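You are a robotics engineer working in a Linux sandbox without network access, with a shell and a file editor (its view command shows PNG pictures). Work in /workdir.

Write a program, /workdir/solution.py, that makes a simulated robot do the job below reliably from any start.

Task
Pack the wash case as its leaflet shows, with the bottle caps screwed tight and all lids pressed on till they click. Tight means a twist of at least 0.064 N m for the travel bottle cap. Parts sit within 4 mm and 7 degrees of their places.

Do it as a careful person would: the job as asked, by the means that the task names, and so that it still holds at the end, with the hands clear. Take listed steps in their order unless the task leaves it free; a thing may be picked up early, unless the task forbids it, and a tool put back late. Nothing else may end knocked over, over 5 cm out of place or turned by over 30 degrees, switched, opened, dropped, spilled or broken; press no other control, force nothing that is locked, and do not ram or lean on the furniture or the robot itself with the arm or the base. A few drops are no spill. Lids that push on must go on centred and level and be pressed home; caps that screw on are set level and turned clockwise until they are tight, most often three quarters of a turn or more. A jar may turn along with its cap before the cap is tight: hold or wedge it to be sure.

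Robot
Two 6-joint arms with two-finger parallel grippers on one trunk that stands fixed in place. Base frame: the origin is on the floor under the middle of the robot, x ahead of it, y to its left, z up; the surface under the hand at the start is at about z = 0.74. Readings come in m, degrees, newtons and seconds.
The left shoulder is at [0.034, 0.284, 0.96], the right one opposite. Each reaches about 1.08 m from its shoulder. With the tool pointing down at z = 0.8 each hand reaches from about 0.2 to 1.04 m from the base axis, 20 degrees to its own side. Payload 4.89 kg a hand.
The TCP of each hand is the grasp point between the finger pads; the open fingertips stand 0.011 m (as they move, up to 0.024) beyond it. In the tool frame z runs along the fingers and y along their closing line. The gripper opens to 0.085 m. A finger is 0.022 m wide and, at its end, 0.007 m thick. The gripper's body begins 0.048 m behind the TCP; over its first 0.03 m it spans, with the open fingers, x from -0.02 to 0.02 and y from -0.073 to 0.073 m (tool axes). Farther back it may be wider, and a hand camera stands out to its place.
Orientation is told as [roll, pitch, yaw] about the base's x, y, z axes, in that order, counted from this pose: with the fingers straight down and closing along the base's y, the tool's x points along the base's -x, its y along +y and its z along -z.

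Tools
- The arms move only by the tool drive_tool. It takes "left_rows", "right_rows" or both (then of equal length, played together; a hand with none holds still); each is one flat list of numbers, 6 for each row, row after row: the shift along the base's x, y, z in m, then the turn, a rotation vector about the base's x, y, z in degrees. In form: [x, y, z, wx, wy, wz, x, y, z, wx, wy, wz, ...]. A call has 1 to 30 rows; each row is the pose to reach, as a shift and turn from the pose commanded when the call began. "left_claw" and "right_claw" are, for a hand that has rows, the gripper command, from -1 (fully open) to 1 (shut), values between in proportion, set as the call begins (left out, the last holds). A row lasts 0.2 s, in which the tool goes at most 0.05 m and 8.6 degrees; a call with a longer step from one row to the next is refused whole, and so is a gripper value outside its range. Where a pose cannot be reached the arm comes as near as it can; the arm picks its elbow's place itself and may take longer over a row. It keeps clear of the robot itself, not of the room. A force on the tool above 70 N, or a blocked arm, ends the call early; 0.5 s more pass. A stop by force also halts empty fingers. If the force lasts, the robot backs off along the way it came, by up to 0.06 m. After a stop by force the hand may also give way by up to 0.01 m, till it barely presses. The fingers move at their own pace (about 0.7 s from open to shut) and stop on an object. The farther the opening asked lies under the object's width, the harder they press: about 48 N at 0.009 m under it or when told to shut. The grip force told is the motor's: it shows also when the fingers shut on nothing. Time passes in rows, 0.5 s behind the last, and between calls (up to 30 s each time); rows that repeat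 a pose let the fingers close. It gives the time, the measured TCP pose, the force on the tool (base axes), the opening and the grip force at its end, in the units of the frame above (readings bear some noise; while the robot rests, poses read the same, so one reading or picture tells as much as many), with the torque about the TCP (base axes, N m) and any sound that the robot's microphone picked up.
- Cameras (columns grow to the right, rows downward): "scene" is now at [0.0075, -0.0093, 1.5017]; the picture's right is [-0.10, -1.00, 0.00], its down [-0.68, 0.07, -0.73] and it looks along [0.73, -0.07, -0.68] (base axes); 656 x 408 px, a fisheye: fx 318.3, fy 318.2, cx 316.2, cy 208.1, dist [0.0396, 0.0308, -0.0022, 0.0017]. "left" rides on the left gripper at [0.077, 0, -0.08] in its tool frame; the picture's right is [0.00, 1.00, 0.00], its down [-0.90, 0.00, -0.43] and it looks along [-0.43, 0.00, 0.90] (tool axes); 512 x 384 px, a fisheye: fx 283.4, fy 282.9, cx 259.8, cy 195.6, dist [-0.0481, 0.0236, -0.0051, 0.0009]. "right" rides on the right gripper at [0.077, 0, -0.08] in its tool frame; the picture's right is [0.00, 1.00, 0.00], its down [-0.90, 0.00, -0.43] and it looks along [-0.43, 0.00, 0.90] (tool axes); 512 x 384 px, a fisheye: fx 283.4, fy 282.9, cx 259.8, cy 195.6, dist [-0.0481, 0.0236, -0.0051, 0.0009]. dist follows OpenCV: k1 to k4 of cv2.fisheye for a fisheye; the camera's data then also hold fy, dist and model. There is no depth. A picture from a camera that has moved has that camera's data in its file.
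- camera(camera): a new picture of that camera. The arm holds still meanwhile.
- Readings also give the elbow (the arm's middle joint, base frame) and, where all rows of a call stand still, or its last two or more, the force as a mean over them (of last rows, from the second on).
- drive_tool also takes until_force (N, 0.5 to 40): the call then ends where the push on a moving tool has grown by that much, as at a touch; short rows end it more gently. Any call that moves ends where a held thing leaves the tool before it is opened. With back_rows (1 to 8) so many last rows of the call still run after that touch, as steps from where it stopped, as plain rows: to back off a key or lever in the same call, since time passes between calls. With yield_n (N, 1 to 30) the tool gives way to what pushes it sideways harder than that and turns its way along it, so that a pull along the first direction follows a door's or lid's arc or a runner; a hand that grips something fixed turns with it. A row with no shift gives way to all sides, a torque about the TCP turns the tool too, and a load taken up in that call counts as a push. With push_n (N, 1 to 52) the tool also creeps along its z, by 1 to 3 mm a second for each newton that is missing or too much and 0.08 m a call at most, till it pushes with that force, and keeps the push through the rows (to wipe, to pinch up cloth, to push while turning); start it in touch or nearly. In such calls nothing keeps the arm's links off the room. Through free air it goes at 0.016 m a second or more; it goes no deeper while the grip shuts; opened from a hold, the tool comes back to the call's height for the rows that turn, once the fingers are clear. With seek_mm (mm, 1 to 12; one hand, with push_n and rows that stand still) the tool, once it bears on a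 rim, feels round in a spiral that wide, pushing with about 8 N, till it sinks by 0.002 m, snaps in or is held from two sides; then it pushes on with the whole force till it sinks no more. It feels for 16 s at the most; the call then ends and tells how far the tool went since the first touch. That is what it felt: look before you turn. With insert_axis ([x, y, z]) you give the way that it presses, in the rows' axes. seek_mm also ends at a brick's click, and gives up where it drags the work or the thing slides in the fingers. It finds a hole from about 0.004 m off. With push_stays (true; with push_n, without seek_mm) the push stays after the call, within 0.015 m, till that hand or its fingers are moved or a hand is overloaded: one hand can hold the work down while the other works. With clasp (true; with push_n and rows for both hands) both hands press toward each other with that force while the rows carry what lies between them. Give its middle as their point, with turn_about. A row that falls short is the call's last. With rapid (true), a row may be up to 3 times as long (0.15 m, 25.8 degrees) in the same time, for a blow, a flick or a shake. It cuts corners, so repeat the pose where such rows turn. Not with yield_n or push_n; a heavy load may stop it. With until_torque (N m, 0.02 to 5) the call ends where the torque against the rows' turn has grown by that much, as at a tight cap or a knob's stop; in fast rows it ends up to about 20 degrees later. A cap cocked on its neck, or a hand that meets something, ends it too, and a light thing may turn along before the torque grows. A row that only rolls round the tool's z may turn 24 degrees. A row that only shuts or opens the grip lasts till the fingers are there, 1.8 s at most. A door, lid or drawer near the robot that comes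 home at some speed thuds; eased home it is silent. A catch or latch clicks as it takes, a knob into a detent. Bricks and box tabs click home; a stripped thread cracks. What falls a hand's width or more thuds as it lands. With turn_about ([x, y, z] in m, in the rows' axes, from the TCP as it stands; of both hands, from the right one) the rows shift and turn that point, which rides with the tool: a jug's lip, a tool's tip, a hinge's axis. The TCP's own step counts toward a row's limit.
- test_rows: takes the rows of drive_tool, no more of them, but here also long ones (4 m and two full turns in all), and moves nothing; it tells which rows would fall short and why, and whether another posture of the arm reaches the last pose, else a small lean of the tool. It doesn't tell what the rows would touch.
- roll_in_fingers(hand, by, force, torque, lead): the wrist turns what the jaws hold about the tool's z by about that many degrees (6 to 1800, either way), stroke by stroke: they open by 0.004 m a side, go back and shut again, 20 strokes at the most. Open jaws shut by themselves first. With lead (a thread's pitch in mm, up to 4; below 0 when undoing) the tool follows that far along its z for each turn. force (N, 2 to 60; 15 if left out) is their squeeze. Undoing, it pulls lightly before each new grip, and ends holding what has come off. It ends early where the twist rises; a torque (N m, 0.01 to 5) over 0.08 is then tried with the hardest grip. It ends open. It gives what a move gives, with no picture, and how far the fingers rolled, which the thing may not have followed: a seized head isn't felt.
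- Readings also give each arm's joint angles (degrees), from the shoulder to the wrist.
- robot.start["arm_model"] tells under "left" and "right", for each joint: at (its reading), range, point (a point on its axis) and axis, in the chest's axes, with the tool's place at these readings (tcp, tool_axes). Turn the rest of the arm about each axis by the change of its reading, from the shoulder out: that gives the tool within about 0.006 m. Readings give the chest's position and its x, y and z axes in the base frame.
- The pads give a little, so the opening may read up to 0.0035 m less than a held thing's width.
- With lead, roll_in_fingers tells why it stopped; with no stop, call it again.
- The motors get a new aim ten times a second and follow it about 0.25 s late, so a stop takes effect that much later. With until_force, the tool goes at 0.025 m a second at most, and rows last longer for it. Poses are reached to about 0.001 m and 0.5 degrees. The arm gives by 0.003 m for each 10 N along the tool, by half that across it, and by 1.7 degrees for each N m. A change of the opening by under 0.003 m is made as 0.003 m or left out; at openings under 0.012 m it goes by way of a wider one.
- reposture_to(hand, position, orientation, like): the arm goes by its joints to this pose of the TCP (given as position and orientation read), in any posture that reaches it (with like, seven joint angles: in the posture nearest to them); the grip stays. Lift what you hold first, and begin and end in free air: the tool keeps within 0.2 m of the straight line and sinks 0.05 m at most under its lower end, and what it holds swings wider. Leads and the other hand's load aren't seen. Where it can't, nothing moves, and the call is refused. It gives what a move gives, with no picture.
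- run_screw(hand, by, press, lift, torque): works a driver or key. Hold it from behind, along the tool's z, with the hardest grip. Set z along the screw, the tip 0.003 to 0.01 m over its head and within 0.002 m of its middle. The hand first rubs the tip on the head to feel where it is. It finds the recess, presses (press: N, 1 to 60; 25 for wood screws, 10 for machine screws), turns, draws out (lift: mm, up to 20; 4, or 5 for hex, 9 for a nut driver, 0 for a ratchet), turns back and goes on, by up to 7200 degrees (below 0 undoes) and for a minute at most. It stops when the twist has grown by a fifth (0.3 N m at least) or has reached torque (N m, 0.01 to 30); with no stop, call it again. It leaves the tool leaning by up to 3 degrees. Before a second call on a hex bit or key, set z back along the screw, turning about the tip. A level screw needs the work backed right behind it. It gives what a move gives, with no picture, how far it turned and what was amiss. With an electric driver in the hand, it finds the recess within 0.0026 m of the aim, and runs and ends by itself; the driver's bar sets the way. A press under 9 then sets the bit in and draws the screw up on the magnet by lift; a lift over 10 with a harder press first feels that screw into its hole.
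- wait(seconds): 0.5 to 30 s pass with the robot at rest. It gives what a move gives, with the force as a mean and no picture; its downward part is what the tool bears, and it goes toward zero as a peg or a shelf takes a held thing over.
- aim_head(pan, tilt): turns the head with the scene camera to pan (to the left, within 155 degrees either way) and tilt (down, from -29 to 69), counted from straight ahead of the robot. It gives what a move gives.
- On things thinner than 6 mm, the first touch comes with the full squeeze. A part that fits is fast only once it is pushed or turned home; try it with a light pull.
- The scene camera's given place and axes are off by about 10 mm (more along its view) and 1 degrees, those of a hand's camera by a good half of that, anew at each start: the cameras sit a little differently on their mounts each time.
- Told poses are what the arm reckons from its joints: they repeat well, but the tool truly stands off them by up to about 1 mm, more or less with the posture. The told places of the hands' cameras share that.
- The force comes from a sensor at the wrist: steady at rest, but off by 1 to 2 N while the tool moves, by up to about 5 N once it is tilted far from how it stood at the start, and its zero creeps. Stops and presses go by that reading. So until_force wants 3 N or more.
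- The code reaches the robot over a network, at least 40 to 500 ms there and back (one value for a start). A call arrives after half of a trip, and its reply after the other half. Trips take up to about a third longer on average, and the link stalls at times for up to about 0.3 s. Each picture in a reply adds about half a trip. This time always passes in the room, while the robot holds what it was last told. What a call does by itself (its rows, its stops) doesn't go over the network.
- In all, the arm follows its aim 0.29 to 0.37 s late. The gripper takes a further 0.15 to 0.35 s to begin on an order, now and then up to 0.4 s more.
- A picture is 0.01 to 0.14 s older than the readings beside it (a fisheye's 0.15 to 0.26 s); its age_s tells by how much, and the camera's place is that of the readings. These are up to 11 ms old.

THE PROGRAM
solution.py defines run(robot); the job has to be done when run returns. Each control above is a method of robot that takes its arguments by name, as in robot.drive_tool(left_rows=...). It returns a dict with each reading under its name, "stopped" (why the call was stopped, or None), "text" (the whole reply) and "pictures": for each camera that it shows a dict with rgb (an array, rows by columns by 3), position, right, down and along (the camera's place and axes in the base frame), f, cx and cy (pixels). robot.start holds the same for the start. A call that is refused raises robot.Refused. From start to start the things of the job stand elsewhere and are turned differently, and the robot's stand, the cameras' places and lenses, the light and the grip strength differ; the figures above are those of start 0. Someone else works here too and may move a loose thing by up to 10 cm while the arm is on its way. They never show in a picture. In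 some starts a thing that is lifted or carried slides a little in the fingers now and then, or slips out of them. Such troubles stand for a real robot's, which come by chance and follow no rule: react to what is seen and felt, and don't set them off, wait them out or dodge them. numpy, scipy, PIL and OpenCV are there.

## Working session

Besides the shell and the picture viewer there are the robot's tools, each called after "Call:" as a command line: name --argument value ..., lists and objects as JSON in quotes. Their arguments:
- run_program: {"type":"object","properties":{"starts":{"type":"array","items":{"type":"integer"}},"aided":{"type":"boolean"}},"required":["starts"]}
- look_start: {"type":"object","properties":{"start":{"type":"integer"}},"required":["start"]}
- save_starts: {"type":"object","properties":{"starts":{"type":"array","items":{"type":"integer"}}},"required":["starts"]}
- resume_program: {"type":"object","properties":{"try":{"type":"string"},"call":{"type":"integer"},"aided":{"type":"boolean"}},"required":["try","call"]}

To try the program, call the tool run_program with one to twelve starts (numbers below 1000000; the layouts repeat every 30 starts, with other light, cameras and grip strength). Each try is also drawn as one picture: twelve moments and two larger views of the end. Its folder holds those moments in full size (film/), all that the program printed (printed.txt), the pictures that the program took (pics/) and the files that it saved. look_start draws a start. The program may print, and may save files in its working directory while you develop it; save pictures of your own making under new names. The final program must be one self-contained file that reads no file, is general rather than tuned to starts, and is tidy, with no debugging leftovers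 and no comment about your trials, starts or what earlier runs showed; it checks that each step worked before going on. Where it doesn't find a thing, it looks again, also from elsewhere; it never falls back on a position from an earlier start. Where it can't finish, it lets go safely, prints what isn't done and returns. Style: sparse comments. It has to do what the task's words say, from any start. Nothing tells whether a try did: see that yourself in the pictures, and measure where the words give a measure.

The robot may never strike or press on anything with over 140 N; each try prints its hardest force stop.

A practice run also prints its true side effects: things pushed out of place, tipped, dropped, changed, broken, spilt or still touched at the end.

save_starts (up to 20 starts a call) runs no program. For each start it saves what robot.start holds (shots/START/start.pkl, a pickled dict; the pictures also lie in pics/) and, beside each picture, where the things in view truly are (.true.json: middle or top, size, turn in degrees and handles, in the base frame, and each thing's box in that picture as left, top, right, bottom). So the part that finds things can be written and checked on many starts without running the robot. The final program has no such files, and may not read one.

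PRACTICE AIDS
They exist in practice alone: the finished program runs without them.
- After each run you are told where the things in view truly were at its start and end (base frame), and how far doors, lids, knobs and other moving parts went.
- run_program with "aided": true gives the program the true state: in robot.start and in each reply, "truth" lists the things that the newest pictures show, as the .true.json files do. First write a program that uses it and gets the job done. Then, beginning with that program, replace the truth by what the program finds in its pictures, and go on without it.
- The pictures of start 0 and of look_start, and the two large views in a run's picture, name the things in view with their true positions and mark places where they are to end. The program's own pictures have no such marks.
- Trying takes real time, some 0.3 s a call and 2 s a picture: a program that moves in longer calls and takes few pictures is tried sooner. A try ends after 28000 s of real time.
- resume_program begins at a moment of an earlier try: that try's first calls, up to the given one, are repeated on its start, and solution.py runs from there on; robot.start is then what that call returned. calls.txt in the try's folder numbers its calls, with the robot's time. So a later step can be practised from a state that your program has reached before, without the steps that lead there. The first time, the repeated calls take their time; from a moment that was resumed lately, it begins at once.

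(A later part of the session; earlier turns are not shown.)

```bash
cd /workdir; ls; ls dev dev/src; cat dev/build.sh; wc -l dev/src/*.py; cat dev/src/10_base.py dev/src/20_parts.py
```

```text
dev
lay.py
lay2.py
pics
runs
shots
solution.py
start0
dev:
ba.py
build.sh
cam.py
col0.py
e1.py
e10.py
e11.py
e12.py
e2.py
e3.py
e4.py
e5.py
e6.py
e7.py
e8.py
e9.py
fake.py
hist.py
k0left.npy
kin.py
leaf.py
lib0.py
lib1.py
mont.py
reach.py
sol.py
src
survey.pkl
t1.py
t_table.py
tables.pkl
viz.py
x_survey.py

dev/src:
10_base.py
20_parts.py
30_view.py
35_fit.py
40_arm.py
45_world.py
50_hand.py
60_job.py
#!/bin/bash
cd /workdir/dev
python3 - "$@" <<'PY'
import glob,sys
parts=[open(f).read().strip('\n') for f in sorted(glob.glob('src/*.py'))]
src='\n\n\n'.join(parts)+'\n'
open('sol.py','w').write(src)
if len(sys.argv)>1:
    extra=''.join('\n\n'+open(f).read() for f in sys.argv[1:] if f!='final')
    open('../solution.py','w').write(src+extra)
PY
   82 dev/src/10_base.py
   79 dev/src/20_parts.py
   85 dev/src/30_view.py
  118 dev/src/35_fit.py
   69 dev/src/40_arm.py
  170 dev/src/45_world.py
  135 dev/src/50_hand.py
   18 dev/src/60_job.py
  756 total
"""Packs the wash case as its leaflet shows, guided by the hand cameras and by touch."""
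from dataclasses import dataclass, field

import cv2
import numpy as np
from scipy.spatial.transform import Rotation

MM = 0.001
TABLE = 0.74
UP = np.array([0.0, 0.0, 1.0])
FINGERS_DOWN = np.diag([-1.0, 1.0, -1.0, 1.0])


class Trouble(Exception):
    """A step did not work out."""


# ---------------------------------------------------------------- poses

def frame(shift=(0, 0, 0), turn=(0, 0, 0)):
    """Pose from a shift in metres and a rotation vector in degrees."""
    pose = np.eye(4)
    pose[:3, :3] = cv2.Rodrigues(np.radians(np.asarray(turn, float)))[0]
    pose[:3, 3] = shift
    return pose


def upright(x=0.0, y=0.0, z=0.0, yaw=0.0):
    return frame((x, y, z), (0, 0, yaw))


def tool_pose(position, yaw, pitch=0.0, roll=0.0):
    return upright(*position, yaw) @ frame(turn=(0, pitch, 0)) @ frame(turn=(roll, 0, 0)) @ FINGERS_DOWN


def tool_angles(pose):
    return Rotation.from_matrix((pose @ FINGERS_DOWN)[:3, :3]).as_euler("ZYX", degrees=True)


def shifted(pose, shift):
    moved = np.array(pose)
    moved[..., :3, 3] += shift
    return moved


def lifted(pose, height):
    return shifted(pose, np.multiply.outer(height, UP))


def turn_between(a, b):
    return Rotation.from_matrix(b[:3, :3] @ a[:3, :3].T).as_rotvec(degrees=True)


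def put(pose, points):
    return points @ np.swapaxes(pose[..., :3, :3], -1, -2) + pose[..., None, :3, 3]


def yaw_of(pose):
    return np.degrees(np.arctan2(pose[1, 0], pose[0, 0]))


def lean_of(pose):
    return np.degrees(np.arccos(np.clip(pose[2, 2], -1, 1)))


def wrap(angle):
    return (angle + 180) % 360 - 180


def norm(v):
    return np.linalg.norm(v, axis=-1)


def unit(v):
    return v / np.maximum(norm(v), 1e-12)[..., None]


def dot(a, b):
    return (a * b).sum(-1)


inverse = np.linalg.inv
# ---------------------------------------------------------------- the things, in millimetres

class Solid:
    """A rounded box or cylinder; each level is a height and how far the side is set in there."""

    def __init__(self, half_x, half_y, radius, levels, x=0.0, y=0.0):
        angle = (np.arange(40) + 0.5) * np.pi / 20
        round_ = np.c_[np.cos(angle), np.sin(angle)]
        corners = np.sign(round_) * (half_x - radius, half_y - radius) + (x, y)
        self.points = MM * np.vstack([np.c_[corners + (radius - inset) * round_, np.full(40, z)]
                                      for z, inset in levels])
        low, high = levels[0][0], levels[-1][0]
        self.middle = MM * np.array([x, y, (low + high) / 2])
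        self.core = MM * np.array([half_x - radius, half_y - radius])
        self.radius, self.half_height = MM * radius, MM * (high - low) / 2

    def distance(self, points):
        offset = np.abs(points - self.middle)
        x, y = offset[..., 0] - self.core[0], offset[..., 1] - self.core[1]
        side = np.hypot(np.maximum(x, 0), np.maximum(y, 0)) + np.minimum(np.maximum(x, y), 0) - self.radius
        top = offset[..., 2] - self.half_height
        return np.hypot(np.maximum(side, 0), np.maximum(top, 0)) + np.minimum(np.maximum(side, top), 0)


def cylinder(radius, levels, x=0.0, y=0.0):
    return Solid(radius, radius, radius, levels, x, y)


@dataclass
class Hold:
    """A way to grip a part: its width there, the height of the fingertips, the overlap of the pads."""
    width: float
    tips: float
    overlap: float
    yaw: float = 0.0
    aside: float = 0.0
    cost: float = 0.0


@dataclass
class Kind:
    colour: str
    seen: list
    holds: list = field(default_factory=list)
    squeeze: float = 8.0
    oblong: bool = False
    unseen: list = field(default_factory=list)

    def __post_init__(self):
        self.solids = self.seen + self.unseen
        self.points = np.vstack([solid.points for solid in self.solids])
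        self.height = self.points[:, 2].max()
        self.radius = norm(self.points[:, :2]).max()


def bottle(colour):
    return Kind(colour, [cylinder(18, [(0, 1), (1, 0), (64, 0), (70, 5)]), cylinder(10.5, [(70, 0), (83, 0)])],
                [Hold(36, 42, 22)])


def pot(colour):
    return Kind(colour, [cylinder(21, [(0, 1), (1, 0), (20, 0)]), cylinder(17.3, [(20, 0), (28, 0)])],
                [Hold(42, 11.5, 9)])


TUBE = Kind("teal", [cylinder(13, [(0, 2), (2, 0), (94, 0), (98, 4)])], [Hold(26, 68, 24)])
CAP = Kind("white", [cylinder(15, [(0, 0), (19.5, 0), (20.5, 1)])], [Hold(30, 6, 14)])
POT_LID = Kind("white", [cylinder(21, [(0, 0), (15, 0), (16, 1)])], [Hold(42, 3.5, 12)])
DISH = Kind("red", [Solid(40, 28, 4, [(0, 1), (1, 0), (10, 0)]), Solid(37, 25, 2, [(10, 0), (19, 0)])],
            [Hold(73, 11.5, 8, 90, aside, abs(aside) / 30) for aside in (0, -15, 15)], oblong=True)
SOAP = Kind("soap", [Solid(31, 19, 6, [(0, 6), (1.8, 1.8), (6, 0), (18, 0), (22.2, 1.8), (24, 6)])],
            [Hold(62, 10, 9, 90), Hold(38, 10, 9, cost=0.5)], squeeze=4.5, oblong=True)
DISH_LID = Kind("red", [Solid(40, 28, 4, [(0, 0), (19, 0), (21.1, 0.9), (22, 3)])],
                [Hold(80, 11, 9, 90, aside, abs(aside) / 30) for aside in (0, -19, 19)], oblong=True)
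CASE_LID = Kind("navy", [Solid(45, 7, 1.5, [(104, 0), (114, 0)])]
                + [Solid(5, 7, 1.5, [(90, 0), (105, 0)], x) for x in (-40, 40)],
                [Hold(14, 94, 28)], squeeze=14, oblong=True, unseen=[Solid(109, 71.5, 8, [(0, 0), (90, 0)])])
CASE = Kind("tray", [Solid(105.2, 67.8, 6, [(25, 0), (34, 0)])], oblong=True,
            unseen=[Solid(109, 71.5, 8, [(0, 0), (25, 0)])])
```

```bash
cd /workdir; cat dev/src/30_view.py dev/src/35_fit.py dev/src/40_arm.py
```

```text
# ---------------------------------------------------------------- pictures

# Log red/green and log blue/green against the table's wood: a span, its tolerance, the least brightness.
COLOURS = {
    "wood": ((0.03, -0.05), (-0.02, 0.04), 0.03, -1.0),
    "pink": ((0.20, 0.35), (0.65, 0.57), 0.07, -1.5),
    "green": ((-0.50, 0.03), (-0.95, -0.10), 0.08, -1.8),
    "yellow": ((-0.03, -0.45), (0.02, -1.30), 0.08, -1.5),
    "orange": ((0.22, -0.25), (0.50, -0.85), 0.08, -1.8),
    "purple": ((0.03, 0.60), (0.22, 1.15), 0.08, -1.8),
    "teal": ((-0.70, 0.26), (-1.20, 0.30), 0.08, -1.8),
    "red": ((0.45, 0.20), (1.10, 0.24), 0.08, -1.5),
    "soap": ((-0.13, 0.115), (-0.165, 0.16), 0.02, -0.6),
    "white": ((-0.16, 0.235), (-0.205, 0.285), 0.02, -0.6),
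    "tray": ((-0.25, 0.34), (-0.285, 0.37), 0.02, -0.7),
    "navy": ((-0.31, 0.47), (-0.42, 0.68), 0.05, -2.2),
}


def label_colours(rgb):
    logs = np.log(cv2.GaussianBlur(rgb, (0, 0), 0.8) + 8)
    tone = np.dstack([logs[..., 0] - logs[..., 1], logs[..., 2] - logs[..., 1], logs.max(-1)])
    sample = tone[::3, ::3].reshape(-1, 3)
    sample = sample[sample[:, 2] > 3.7]
    wood = np.array([0.205, -0.30, 4.7])
    for spread in (0.2, 0.12, 0.08):
        near = norm(sample[:, :2] - wood[:2]) < spread
        if near.sum() > 100:
            wood = np.median(sample[near], axis=0)
    a, b, light = cv2.split((tone - wood).astype(np.float32))
    best = np.full(a.shape, 3.0, np.float32)
    labels = np.full(a.shape, -1, np.int8)
    for index, ((a0, b0), (a1, b1), tolerance, darkest) in enumerate(COLOURS.values()):
        da, db = a1 - a0, b1 - b0
        along = np.clip(((a - a0) * da + (b - b0) * db) / (da * da + db * db), 0, 1)
        miss = np.hypot(a - a0 - along * da, b - b0 - along * db) / tolerance
        better = (miss < best) & (light > darkest)
        best[better], labels[better] = miss[better], index
    return labels, light


class View:
    """A picture with its lens and place; a hand's picture also knows where the fingers were."""

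    def __init__(self, picture, hand=None):
        self.rgb = np.asarray(picture["rgb"], np.float32)
        self.labels, self.light = label_colours(self.rgb)
        u, _, v = np.linalg.svd(np.c_[picture["right"], picture["down"], picture["along"]])
        self.told = frame(picture["position"])
        self.told[:3, :3] = u @ v
        self.focus = np.array([picture["f"], picture["fy"]])
        self.centre = np.array([picture["cx"], picture["cy"]])
        self.lens = np.r_[np.asarray(picture["dist"], float)[::-1], 1.0]
        self.hand = hand
        if hand:
            self.tool, self.opening = hand.pose, hand.opening

    @property
    def pose(self):
        return self.told @ self.hand.mount if self.hand else self.told

    def project(self, points):
        pose = self.pose
        local = (points - pose[:3, 3]) @ pose[:3, :3]
        off_axis = np.hypot(local[..., 0], local[..., 1]) + 1e-12
        angle = np.minimum(np.arctan2(off_axis, local[..., 2]), 1.7)
        bent = angle * np.polyval(self.lens, angle * angle)
        return self.centre + self.focus * local[..., :2] * (bent / off_axis)[..., None]

    def where(self, colour):
        return (self.labels == list(COLOURS).index(colour)).astype(np.float32)

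    def cover(self, clouds, grow=0):
        """Mask of the pixels that convex point clouds cover."""
        mask = np.zeros(self.labels.shape, np.uint8)
        for cloud in clouds:
            hull = cv2.convexHull(self.project(cloud).astype(np.float32))
            cv2.fillConvexPoly(mask, np.round(hull * 8).astype(np.int32), 1, shift=3)
        if grow:
            mask = cv2.dilate(mask, cv2.getStructuringElement(cv2.MORPH_ELLIPSE, (2 * grow + 1,) * 2))
        return mask


def sample(image, pixels, outside=0.0, smooth=cv2.INTER_LINEAR):
    return cv2.remap(image, pixels.astype(np.float32), None, smooth, borderValue=outside)
# ---------------------------------------------------------------- fitting shapes to pictures

def outline(view, solids, pose, count=90):
    """Points along the silhouette of convex solids, with its direction there, in the base frame."""
    to_camera = inverse(view.pose) @ pose
    hulls = []
    for solid in solids:
        local = put(to_camera, solid.points)
        if local[:, 2].min() < 0.01:
            return np.zeros((0, 3)), np.zeros((0, 3))
        flat = local[:, :2] / local[:, 2:]
        order = cv2.convexHull(flat.astype(np.float32), returnPoints=False).ravel()
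        order = np.r_[order, order[0]]
        hulls.append((solid.points[order], flat[order]))
    spacing = sum(norm(np.diff(ring, axis=0)).sum() for ring, _ in hulls) / count
    points, directions = [], []
    for ring, _ in hulls:
        steps = np.diff(ring, axis=0)
        run = np.r_[0, np.cumsum(norm(steps))]
        marks = np.arange(spacing / 2, run[-1], spacing)
        index = np.searchsorted(run, marks) - 1
        along = unit(steps[index])
        here = ring[index] + along * (marks - run[index])[:, None]
        local = put(to_camera, here)
        keep = np.ones(len(here), bool)
        for other, flat in hulls:
            if other is not ring:
                sides = unit(np.diff(flat, axis=0))
                offset = (local[:, :2] / local[:, 2:])[:, None] - flat[:-1]
                keep &= (sides[:, 0] * offset[..., 1] - sides[:, 1] * offset[..., 0]).min(1) < -0.002
        points.append(here[keep])
        directions.append(along[keep])
    return put(pose, np.vstack(points)), np.vstack(directions) @ pose[:3, :3].T


def trace(view, own, hidden, points, directions, reach):
    """Looks across an outline for the edge of the colour `own`.

    Gives the visible points, their normals in the picture, and the pixels of the edge (NaN if none).
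    """
    pixels = view.project(points)
    height, width = hidden.shape
    column, row = np.clip(np.round(pixels).astype(int), 0, (width - 1, height - 1)).T
    shown = (hidden[row, column] == 0) & (np.abs(pixels - (width / 2, height / 2)) < (width / 2 - 5, height / 2 - 5)).all(1)
    points, pixels = points[shown], pixels[shown]
    if not len(points):
        return points, pixels, pixels
    normals = unit(view.project(points + 1e-4 * directions[shown]) - pixels)[:, ::-1] * (1, -1)
    steps = np.arange(-reach - 4, reach + 4.1, 0.5)
    line = pixels[:, None] + normals[:, None] * steps[:, None]
    colour = sample(view.rgb, line, smooth=cv2.INTER_CUBIC)
    colour = (colour + np.roll(colour, 1, 1) + np.roll(colour, -1, 1)) / 3
    own = cv2.blur(sample(own, line), (4, 1))
    change = np.roll(colour, -1, 1) - np.roll(colour, 1, 1)
    # Shading changes brightness, the edge changes hue too: brightness counts less.
    brighter = dot(change, unit(np.roll(colour, 4, 1) + 1))
    strength = np.sqrt(np.maximum(dot(change, change) - 0.92 * brighter ** 2, 0))
    before, after = np.roll(strength, 1, 1), np.roll(strength, -1, 1)
    contrast = np.roll(own, 5, 1) - 0.8 * np.roll(own, -5, 1)
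    usable = (strength >= before) & (strength > after) & (contrast > 0.3) & (strength > 1.5)
    usable &= (np.abs(steps) <= reach) & (sample(hidden, line, 1) == 0)
    score = usable * contrast * np.sqrt(strength) * np.exp(-0.5 * (steps / reach) ** 2)
    best = np.arange(len(points)), score.argmax(1)
    bend = np.minimum(before[best] + after[best] - 2 * strength[best], -1e-6)
    offset = steps[best[1]] + 0.25 * (before[best] - after[best]) / bend
    return points, normals, pixels + normals * np.where(usable[best], offset, np.nan)[:, None]


@dataclass
class Fit:
    pose: np.ndarray
    shown: int
    matched: int

    @property
    def share(self):
        return self.matched / max(self.shown, 1)


def fit(kind, pose, views, masks, give, about=None, floor=0.0, reach=12.0, calibrate=False):
    """Moves `pose` till the outline lies on the edges in all views.

    `give` is how far it is expected to move along (mm) and round (degrees) the axes of `about`.
    With `calibrate`, the mount of the views' camera is corrected as well.
    """
    about = pose if about is None else about
    relative = inverse(about) @ pose
    scale = np.r_[give, np.array([8, 8, 8, 1, 1, 1]) * calibrate] * np.tile(np.repeat([MM, np.pi / 180], 3), 2)
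    owns = [view.where(kind.colour) + (kind.colour == "white") * 0.6 * view.where("soap") for view in views]
    state = np.zeros(12)
    hand = views[0].hand
    mount = hand.mount if calibrate else None
    for span in np.maximum(reach * 0.6 ** np.arange(np.ceil(np.log(reach / 2) / np.log(1 / 0.6)) + 2), 2):
        rows, misses, shown = [], [], 0
        for view, own, hidden in zip(views, owns, masks):
            points, directions = outline(view, kind.seen, pose, 160 if kind is CASE else 90)
            above = points[:, 2] > floor
            points, normals, edges = trace(view, own, hidden, points[above], directions[above], span)
            shown += len(points)
            found = np.isfinite(edges[:, 0])
            points, normals, edges = points[found], normals[found], edges[found]
            pixels = view.project(points)
            slope = dot(view.project(points + 1e-5 * np.eye(3)[:, None]) - pixels, normals).T / 1e-5
            pivot, camera = (pose @ inverse(relative))[:3, 3], view.pose
            rows.append(np.c_[slope @ about[:3, :3], np.cross(points - pivot, slope) @ about[:3, :3],
                              -slope @ camera[:3, :3], -np.cross(points - camera[:3, 3], slope) @ camera[:3, :3]])
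            misses.append(dot(edges - pixels, normals))
        rows, misses = np.vstack(rows) * scale, np.concatenate(misses)
        step = np.zeros(12)
        for tolerance in (1.0, 0.5, 0.25, 0.25):
            weighted = rows.T / (1 + ((misses - rows @ step) / (span * tolerance)) ** 2)
            step = np.linalg.solve(weighted @ rows + np.eye(12), weighted @ misses - state)
        state += step
        change = state * scale
        pose = about @ frame(change[:3], np.degrees(change[3:6])) @ relative
        if calibrate:
            hand.mount = mount @ frame(change[6:9], np.degrees(change[9:]))
    return Fit(pose, shown, int((np.abs(misses - rows @ step) < 1.1).sum()))
# ---------------------------------------------------------------- the arm and the gripper

def tip_reach(opening):
    """How far the fingertips stand beyond the TCP."""
    return np.sqrt(0.0575 ** 2 - (opening / 2 - 0.0055) ** 2) - 0.033


def link(sections, spacing):
    """Surface points of a bar through sections (half width in x, y from, y to, z), all in mm."""
    sections = np.array(sections, float)
    points = []
    for start, end in zip(sections, sections[1:]):
        for half, inner, outer, z in np.linspace(start, end, int(np.abs(end - start).max() / spacing) + 2):
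            points += [(x, y, z) for x in np.linspace(-half, half, int(2 * half / spacing) + 2) for y in (inner, outer)]
    return MM * np.array(points)


def gripper(opening):
    """The gripper's convex pieces as point clouds in the tool frame."""
    pad, tip = opening / 2 / MM, tip_reach(opening) / MM
    elbow = 73 - 0.0021 * (85 - 2 * pad) ** 2
    finger = [link([(11, pad, pad + 7.5, tip), (11, pad, pad + 7.5, tip - 38)], 7),
              link([(7.5, pad + 7, pad + 13, tip - 6), (7.5, pad + 7, pad + 13, tip - 40)], 8),
              link([(18, pad + 2, pad + 14, tip - 38), (16, pad + 1, pad + 31, tip - 45),
                    (15, pad + 18, pad + 33, tip - 54)], 9),
              link([(15, pad + 18, pad + 33, tip - 54), (15, elbow - 18, elbow, tip - 92)], 15),
              link([(20, pad + 1, pad + 15, tip - 44), (20, 6, 21, -75)], 20)]
    palm = link([(16, -18, 18, -48), (20, -42, 42, -78)], 16)
    return finger + [piece * (1, -1, 1) for piece in finger] + [palm]


# The hand's body, its camera and the block opposite, as spheres in the tool frame.
HAND_SPHERES = MM * np.array([(0, 0, -125, 46), (0, 0, -165, 44), (0, 0, -205, 44), (78, 0, -96, 21),
                              (52, 0, -110, 12), (-42, 0, -92, 21), (-42, 0, -108, 21)])


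@dataclass
class Posture:
    """What the arm does for each of some tool poses."""
    reachable: np.ndarray
    bend: np.ndarray
    wrist: np.ndarray
    yaw: np.ndarray
    joints: np.ndarray


def posture(side, poses):
    axis, across = poses[..., :3, 2], poses[..., :3, 0]
    base = np.array([0.06, 0.42 * side, 0.96])
    outer = poses[..., :3, 3] - 0.2422 * axis
    span = outer - base
    heading = (np.arctan2(span[..., 1], span[..., 0])
               + side * np.arcsin(np.minimum(0.134 / norm(span[..., :2]), 1)))
    ahead = np.stack([np.cos(heading), np.sin(heading), 0 * heading], -1)
    normal = np.cross(UP, ahead)
    middle_axis = unit(np.cross(axis, normal))
    inner = outer - 0.1 * middle_axis
    out, up = dot(inner - base, ahead), inner[..., 2] - base[2]
    bend = np.arccos(np.clip((out ** 2 + up ** 2 - 0.425 ** 2 - 0.392 ** 2) / (2 * 0.425 * 0.392), -1, 1))
    shoulder = np.arctan2(out, up) - np.arctan2(0.392 * np.sin(bend), 0.425 + 0.392 * np.cos(bend))
    elbow = base + 0.425 * (np.sin(shoulder)[..., None] * ahead + np.cos(shoulder)[..., None] * UP)
    forearm_end = inner + 0.134 * side * normal
    wrist = np.degrees(np.arctan2(dot(np.cross(middle_axis, across), axis), -dot(middle_axis, across)))
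    yaw = np.degrees(np.arctan2(-poses[..., 0, 1], poses[..., 1, 1]))
    yaw = wrist + np.degrees(heading) + wrap(yaw - wrist - np.degrees(heading))
    bend = np.degrees(bend)
    reachable = (bend > 14) & (bend < 135) & (np.abs(wrist) < 168) & (np.abs(dot(axis, normal)) < 0.92)
    joints = np.stack([outer, inner, forearm_end, (2 * forearm_end + elbow) / 3, elbow], -2)
    return Posture(reachable, bend, wrist, yaw, joints)
```

```bash
cd /workdir; cat dev/src/45_world.py dev/src/50_hand.py dev/src/60_job.py dev/x_survey.py
```

```text
# ---------------------------------------------------------------- the table and what stands on it

TABLE_SIZE = np.array([0.60, 1.05])


def plan_grid(pose, size, cell, z):
    """Points of a level grid round `pose`; rows run along its x."""
    x, y = np.meshgrid(*(np.arange(-(n // 2), n // 2 + 1) * cell for n in np.round(np.divide(size, cell))),
                       indexing="ij")
    return put(pose, np.stack([x, y, np.full(x.shape, z - pose[2, 3])], -1))


def find_table(views, guess=None):
    """Pose of the table top: the rectangle of its size that holds the most wood."""
    marks = [np.where(view.labels == 0, 1, -0.05 * (view.light > -0.6)).astype(np.float32) for view in views]
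    stages = [(0.01, 2.0, 30, 0.6)] * (guess is None) + [(0.004, 0.5, 5, 0.05), (0.002, 0.15, 3, 0.008)]
    pose = upright(0.7, 0, TABLE) if guess is None else guess
    for cell, step, steps, slack in stages:
        size = np.round(TABLE_SIZE / cell / 2).astype(int) * 2 + 1
        extent = TABLE_SIZE + 2 * slack + (0.9 if slack > 0.1 else 0.06)
        grid = plan_grid(pose, extent, cell, TABLE)
        wood = sum(sample(mark, view.project(grid)) for view, mark in zip(views, marks))
        middle = (np.array(wood.shape[::-1]) - 1) / 2
        best = -np.inf
        for yaw in np.arange(-steps, steps + 1) * step:
            turned = cv2.warpAffine(wood, cv2.getRotationMatrix2D(middle, -yaw, 1), wood.shape[::-1])
            held = cv2.blur(turned, tuple(size[::-1]), borderType=cv2.BORDER_CONSTANT)
            _, most, _, at = cv2.minMaxLoc(held)
            if most > best:
                best, found = most, pose @ upright(yaw=yaw) @ upright(*((at - middle)[::-1] * cell))
        pose = found
    return pose if best > 0.2 else None


# In the table's frame: the walls at its back and left, and the leaflet that leans on its stand.
BACK_WALL, LEFT_WALL, LEFT_WALL_END = 0.325, 0.548, -0.64
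LEAFLET_FRONT, LEAFLET_SLOPE, LEAFLET_HEIGHT, LEAFLET_SIDES = 0.105, 0.52, 0.27, (-0.185, 0.245)
LEAFLET = np.array([(LEAFLET_FRONT + LEAFLET_SLOPE * z + back, y, z) for z in np.linspace(0, LEAFLET_HEIGHT, 6)
                    for y in np.linspace(*LEAFLET_SIDES, 8) for back in (0, 0.02)])


class Thing:
    """A part on the table, in the case or in a hand; its pose is None while it is not known."""

    def __init__(self, name, kind):
        self.name, self.kind = name, kind
        self.parent = self.local = None
        self.seen_from = np.inf

    @property
    def pose(self):
        return self.parent.pose @ self.local if self.parent else self.local

    def set(self, pose, parent=None):
        self.parent = parent
        self.local = inverse(parent.pose) @ pose if parent else pose

    def clouds(self):
        return [put(self.pose, solid.points) for solid in self.kind.solids]


class World:
    def __init__(self, things):
        self.things = things
        self.table = None

    def known(self):
        return [thing for thing in self.things if thing.local is not None]

    def on_table(self, points, margin=0.0):
        return (np.abs(put(inverse(self.table), points)[..., :2]) < TABLE_SIZE / 2 - margin).all(-1)

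    def room_gap(self, points):
        x, y, z = np.moveaxis(put(inverse(self.table), points), -1, 0)
        left = np.maximum(LEFT_WALL - y, LEFT_WALL_END - x)
        face = (LEAFLET_FRONT + LEAFLET_SLOPE * z - x) / np.hypot(1, LEAFLET_SLOPE)
        beside = np.maximum(LEAFLET_SIDES[0] - y, y - LEAFLET_SIDES[1])
        leaflet = np.maximum(np.maximum(face, beside), z - LEAFLET_HEIGHT)
        return np.minimum(np.minimum(left, BACK_WALL - x), leaflet)

    def crowding(self, hand, poses, opening, load=None, ignore=(), also=(), margin=0.5 * MM):
        """A cost for each tool pose that grows as the arm nears things; infinite if out of reach or touching."""
        cost = np.full(len(poses), np.inf)
        arm = posture(hand.side, poses)
        index = np.flatnonzero(arm.reachable)
        if not len(index):
            return cost
        local = np.vstack(gripper(opening) + ([] if load is None else [load]))
        points = np.concatenate([put(poses[index], np.vstack([local, HAND_SPHERES[:, :3]])), arm.joints[index]], 1)
        radii = np.r_[np.zeros(len(local)), HAND_SPHERES[:, 3], np.full(arm.joints.shape[1], 0.06)]
        room = (self.room_gap(points) - radii).min(1)
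        lowest = points[..., 2] - radii
        fine = (room > 7 * MM) & (lowest.min(1) > TABLE + 1.5 * MM)
        index, points, room, lowest = index[fine], points[fine], room[fine], lowest[fine]
        total = (np.maximum(0.03 - room, 0) / 0.012) ** 2 + (np.maximum(28 - arm.bend[index], 0) / 14) ** 2
        others = [(t.kind, t.pose) for t in self.known() if t not in ignore and t.parent is not hand]
        for kind, pose in others + list(also):
            middle = put(pose, UP[None] * kind.height / 2)[0]
            reach = np.hypot(kind.radius, kind.height / 2) + 0.01
            rows, columns = np.nonzero(lowest < middle[2] + reach)
            near = norm(points[rows, columns] - middle) < reach + radii[columns]
            rows, columns = rows[near], columns[near]
            inside = put(inverse(pose), points[rows, columns])
            gap = np.ones(len(index))
            np.minimum.at(gap, rows, np.min([s.distance(inside) for s in kind.solids], axis=0) - radii[columns])
            total += np.where(gap > margin, (np.maximum(7 * MM - gap, 0) / (4 * MM)) ** 2, np.inf)
        cost[index] = total
        return cost

    def hidden(self, view, kind, pose, skip=None):
        """Mask of where a thing of this kind at this pose cannot be told from the picture."""
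        eye = view.pose[:3, 3]
        top = put(pose, UP[None] * kind.height)[0]
        clouds = []
        for other in self.known():
            if other is skip:
                continue
            if other.kind is CASE:
                in_front = top[2] < other.pose[2, 3] + CASE.height and kind is not CASE
            else:
                other_top = put(other.pose, UP[None] * other.kind.height)[0]
                beside = norm((other_top - top)[:2]) > 0.01
                nearer = norm((other_top - eye)[:2]) < norm((top - eye)[:2]) if beside else other_top[2] > top[2]
                held = isinstance(other.parent, Hand)
                in_front = held or kind is CASE or (nearer and other_top[2] > pose[2, 3])
            if in_front or other.kind.colour == kind.colour:
                clouds += other.clouds()
        return view.cover(clouds, 2) | self.fingers(view)

    @staticmethod
    def fingers(view):
        if not view.hand:
            return np.zeros(view.labels.shape, np.uint8)
        pieces = [put(view.tool, piece) for piece in gripper(view.opening)]
        return view.cover(pieces, 3 if view.hand.calibrated else 14)

    def candidates(self, kind, views, count, near=None):
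        """Upright poses on the table at which the kind's colour fills its shape in the views."""
        cell = 4 * MM if kind is CASE else 2.5 * MM
        centre, extent = (self.table, TABLE_SIZE) if near is None else (upright(*near[:2], TABLE), (0.5, 0.5))
        clouds = [put(self.table, LEAFLET)] + [cloud for thing in self.known() for cloud in thing.clouds()]
        shape = kind.seen[0]
        heights = [shape.middle[2] + shape.half_height * k for k in ((0.9,) if kind.oblong else (-0.9, 0.9))]
        layers = []
        for height in heights:
            grid = plan_grid(centre, extent, cell, TABLE + height)
            own = shown = 0
            for view in views:
                free = 1 - (view.cover(clouds, 1) | self.fingers(view)).astype(np.float32)
                pixels = view.project(grid)
                own = own + sample(view.where(kind.colour) * free, pixels)
                shown = shown + sample(free, pixels)
            layers.append((own, shown))
        allowed = self.on_table(grid, shape.radius)
        size = 2 * kind.radius if kind is CASE else 2 * (norm(shape.core) + shape.radius)
        best, yaws = np.zeros(allowed.shape), np.zeros(allowed.shape)
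        for yaw in range(0, 180, 6) if kind.oblong else (0,):
            patch = plan_grid(upright(yaw=-yaw), (size, size), cell, shape.middle[2])
            patch = (shape.distance(patch) < 0).astype(np.float32)
            own, shown = np.moveaxis([[cv2.filter2D(image, -1, patch / patch.sum(), borderType=cv2.BORDER_CONSTANT)
                                       for image in layer] for layer in layers], 1, 0)
            score = (own / (shown + 0.25)).mean(0) * allowed
            yaws[score > best] = yaw
            best = np.maximum(best, score)
        found = []
        while len(found) < count and best.max() > 0.3:
            at = np.unravel_index(best.argmax(), best.shape)
            found.append(upright(*grid[at][:2], TABLE, yaw_of(centre) + yaws[at]))
            best[norm(grid - grid[at]) < max(0.6 * size, 0.025)] = 0
        return found
# ---------------------------------------------------------------- moving a hand

CARRY = TABLE + 0.128


class Hand:
    """One arm: its readings, the pose it was last told, and moves that keep clear of things."""

    def __init__(self, job, name):
        self.job, self.name, self.side = job, name, 1 if name == "left" else -1
        self.mount, self.calibrated = np.eye(4), False
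        self.aim = self.pose
        self.parked = False

    def read(self, key):
        return np.asarray(self.job.reading[f"{self.name}_{key}"], float)

    @property
    def pose(self):
        return tool_pose(self.read("position"), *self.read("orientation")[::-1])

    @property
    def opening(self):
        return float(np.clip(self.read("grip_width"), 0, 0.085))

    @property
    def load(self):
        return next((thing for thing in self.job.world.things if thing.parent is self), None)

    def load_points(self):
        return put(self.load.local, self.load.kind.points[::2]) if self.load else None

    def drive(self, poses, opening=None, free=True, **options):
        """Plays tool poses as rows; tells whether it got through without a stop."""
        poses = list(poses)
        while poses:
            rows = []
            while poses and len(rows) < 180 and norm(turn_between(self.aim, poses[0])) < 170:
                last = poses.pop(0)
                rows += [*(last[:3, 3] - self.aim[:3, 3]), *turn_between(self.aim, last)]
            order = {f"{self.name}_rows": [float(value) for value in rows], **options}
            if opening is not None:
                order[f"{self.name}_claw"] = float(np.clip(1 - 2 * opening / 0.085, -1, 1))
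            self.job.note(self.job.robot.drive_tool(**order))
            if self.job.reading["stopped"]:
                self.aim = self.pose
                return False
            self.aim = last
        if free:
            miss, twist = self.pose[:3, 3] - self.aim[:3, 3], turn_between(self.aim, self.pose)
            share = 0.3 if norm(miss) < 1.5 * MM and norm(twist) < 1 else 1.0
            self.aim = frame(self.aim[:3, 3] + share * miss, share * twist) @ shifted(self.aim, -self.aim[:3, 3])
        return True

    def between(self, start, goal, step=0.04):
        """Rows from one pose to another, turning the way that the wrist's range allows."""
        ends = np.array([np.r_[pose[:3, 3], posture(self.side, pose).yaw, tool_angles(pose)[1:]]
                         for pose in (start, goal)])
        change = ends[1] - ends[0]
        count = int(max(norm(change[:3]) / step, (abs(change[3]) + norm(change[4:])) / 8.2)) + 1
        return [tool_pose(row[:3], *row[3:]) for row in np.linspace(*ends, count + 1)[1:]]

    def go(self, goal, step=0.04, rest=0, **options):
        return self.drive(self.between(self.aim, goal, step) + [goal] * rest, **options)

    def grip(self, opening, free=True):
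        self.drive([self.aim] * 5, opening, free)

    def raised(self, poses, opening, load=None):
        """The poses lifted till hand and load pass over everything on the table."""
        points = np.vstack(gripper(opening)[:1] + [HAND_SPHERES[:, :3]] + ([] if load is None else [load]))
        radii = np.zeros(len(points))
        radii[len(gripper(opening)[0]):][:len(HAND_SPHERES)] = HAND_SPHERES[:, 3]
        points = np.vstack([points, points * (1, -1, 1)]) if load is None else points
        lowest = (put(poses, points)[..., 2] - np.resize(radii, len(points))).min(-1)
        return lifted(poses, np.maximum(CARRY - lowest, 0))

    def route(self, goal):
        world = self.job.world
        hubs = put(world.table, np.array([(-0.36, 0.08 * self.side, 0.0), (-0.45, -0.15, 0.0)]))
        ways = [[goal]]
        for hub in hubs:
            for early, late in ((0, 0.3), (0.3, 0), (0.3, 0.3), (0, 0.6), (0.6, 0), (0.6, 0.6), (1, 1)):
                for rise in (0, 0.04, 0.08):
                    ways.append([shifted(pose, share * (hub - pose[:3, 3]) * (1, 1, 0) + rise * (share > 0) * UP)
                                 for pose, share in ((self.aim, early), (goal, late))] + [goal])
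        best, least = None, np.inf
        for way in ways:
            rows = []
            for start, end in zip([self.aim] + way, way):
                rows += self.between(start, end)
            cost = world.crowding(self, np.array([self.aim] + rows), self.opening, self.load_points(), margin=4 * MM)
            if np.isinf(cost[0]):
                cost[:3] = np.minimum(cost[:3], 9)
            if cost.max() < min(cost[0], 5) + cost[-1] + 1.5:
                return rows
            if cost.max() < least:
                best, least = rows, cost.max()
        if best is None:
            raise Trouble(f"the {self.name} hand finds no clear way")
        return best

    def travel(self, goal, opening=None):
        self.parked = False
        if not self.drive(self.route(goal) + [goal] * 2, opening):
            raise Trouble(f"the {self.name} hand was stopped on its way")

    def rise(self):
        """Straight up till clear of things; where the reach ends, back towards the shoulder as well."""
        high = self.raised(self.pose, self.opening, self.load_points())
        if high[2, 3] - self.pose[2, 3] > 2 * MM:
            self.go(high, 0.025)

    def park(self):
        if not self.parked:
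            self.rise()
            spots = np.array([tool_pose((x, y * self.side, 1.03), 0)
                              for x, y in ((0.42, 0.27), (0.36, 0.22), (0.42, 0.2), (0.3, 0.18))])
            self.travel(spots[self.job.world.crowding(self, spots, 0.085).argmin()])
            self.parked = True

    def viewpoint(self, target, distance, turn=0.0):
        """A free pose from which the camera sees the target from about this side and distance."""
        outward = unit((target - (0.06, 0.42 * self.side, 0)) * (1, 1, 0))
        heading = np.degrees(np.arctan2(outward[1], outward[0]))
        eye = np.array([0.077, 0, -0.08]) + distance * unit(np.array([-0.22, 0, 1]))
        options = np.array([(swing, lean) for swing in (0, 20, -20, 40, -40, 70, -70) for lean in range(0, 56, 8)])
        poses = np.array([frame(target, lean * np.cross(outward, UP)) @ tool_pose((0, 0, 0), heading + turn + swing)
                          @ frame(-eye) for swing, lean in options])
        poses = self.raised(poses, 0.085)
        cost = self.job.world.crowding(self, poses, 0.085) + (options[:, 0] / 40) ** 2 + (options[:, 1] / 25) ** 2
        return poses[cost.argmin()] if np.isfinite(cost.min()) else None

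    def picture(self):
        return View(self.job.robot.camera(camera=self.name)["pictures"][self.name], self)
# ---------------------------------------------------------------- the job

class Job:
    def __init__(self, robot):
        self.robot, self.reading = robot, robot.start
        self.sounds = ""
        self.case = Thing("wash case", CASE)
        self.world = World([self.case])
        self.hands = [Hand(self, "left"), Hand(self, "right")]

    def note(self, reading):
        self.reading = reading
        self.sounds += "".join(line for line in reading["text"].splitlines() if "heard" in line)

    def use(self, hand):
        for other in self.hands:
            if other is not hand:
                other.park()
import pickle
def run(robot):
    job=Job(robot);w=job.world;P=robot.start['pictures']
    V=[View(P['scene'])]+[View(P[h.name],h) for h in job.hands]
    w.table=find_table(V)
    c=w.candidates(CASE,V,1)[0];print('table',w.table[:2,3],yaw_of(w.table),'case',c[:2,3],yaw_of(c))
    out=[]
    def shot(h,p,tag):
        if p is None: print('no view',h.name,tag);return
        try:h.travel(p)
        except Trouble as e:print(e,tag,job.reading['text'][-300:]);return
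        r=robot.camera(camera=h.name);print(h.name,tag,p[:3,3].round(3),tool_angles(p).round(),job.reading['time_s'],norm(h.pose[:3,3]-p[:3,3]).round(4))
        out.append(dict(hand=h.name,tag=tag,pic=r['pictures'][h.name],truth=r.get('truth'),tool=h.pose,opening=h.opening))
    for h in job.hands[::-1]:
        job.use(h)
        for x,y in ([(-.1,.3),(.1,.3)] if h.side>0 else [(-.1,-.33),(.03,-.2)]):
            shot(h,h.viewpoint(put(w.table,np.array([[x,y,0]]))[0],.33),'survey')
        t=c[:3,3]+UP*.034
        shot(h,h.viewpoint(t,.31),'high')
        for turn in (-100,0,100):shot(h,h.viewpoint(t,.21,turn),'calib')
    pickle.dump(dict(views=out,table=w.table,case=c),open('survey.pkl','wb'))
```

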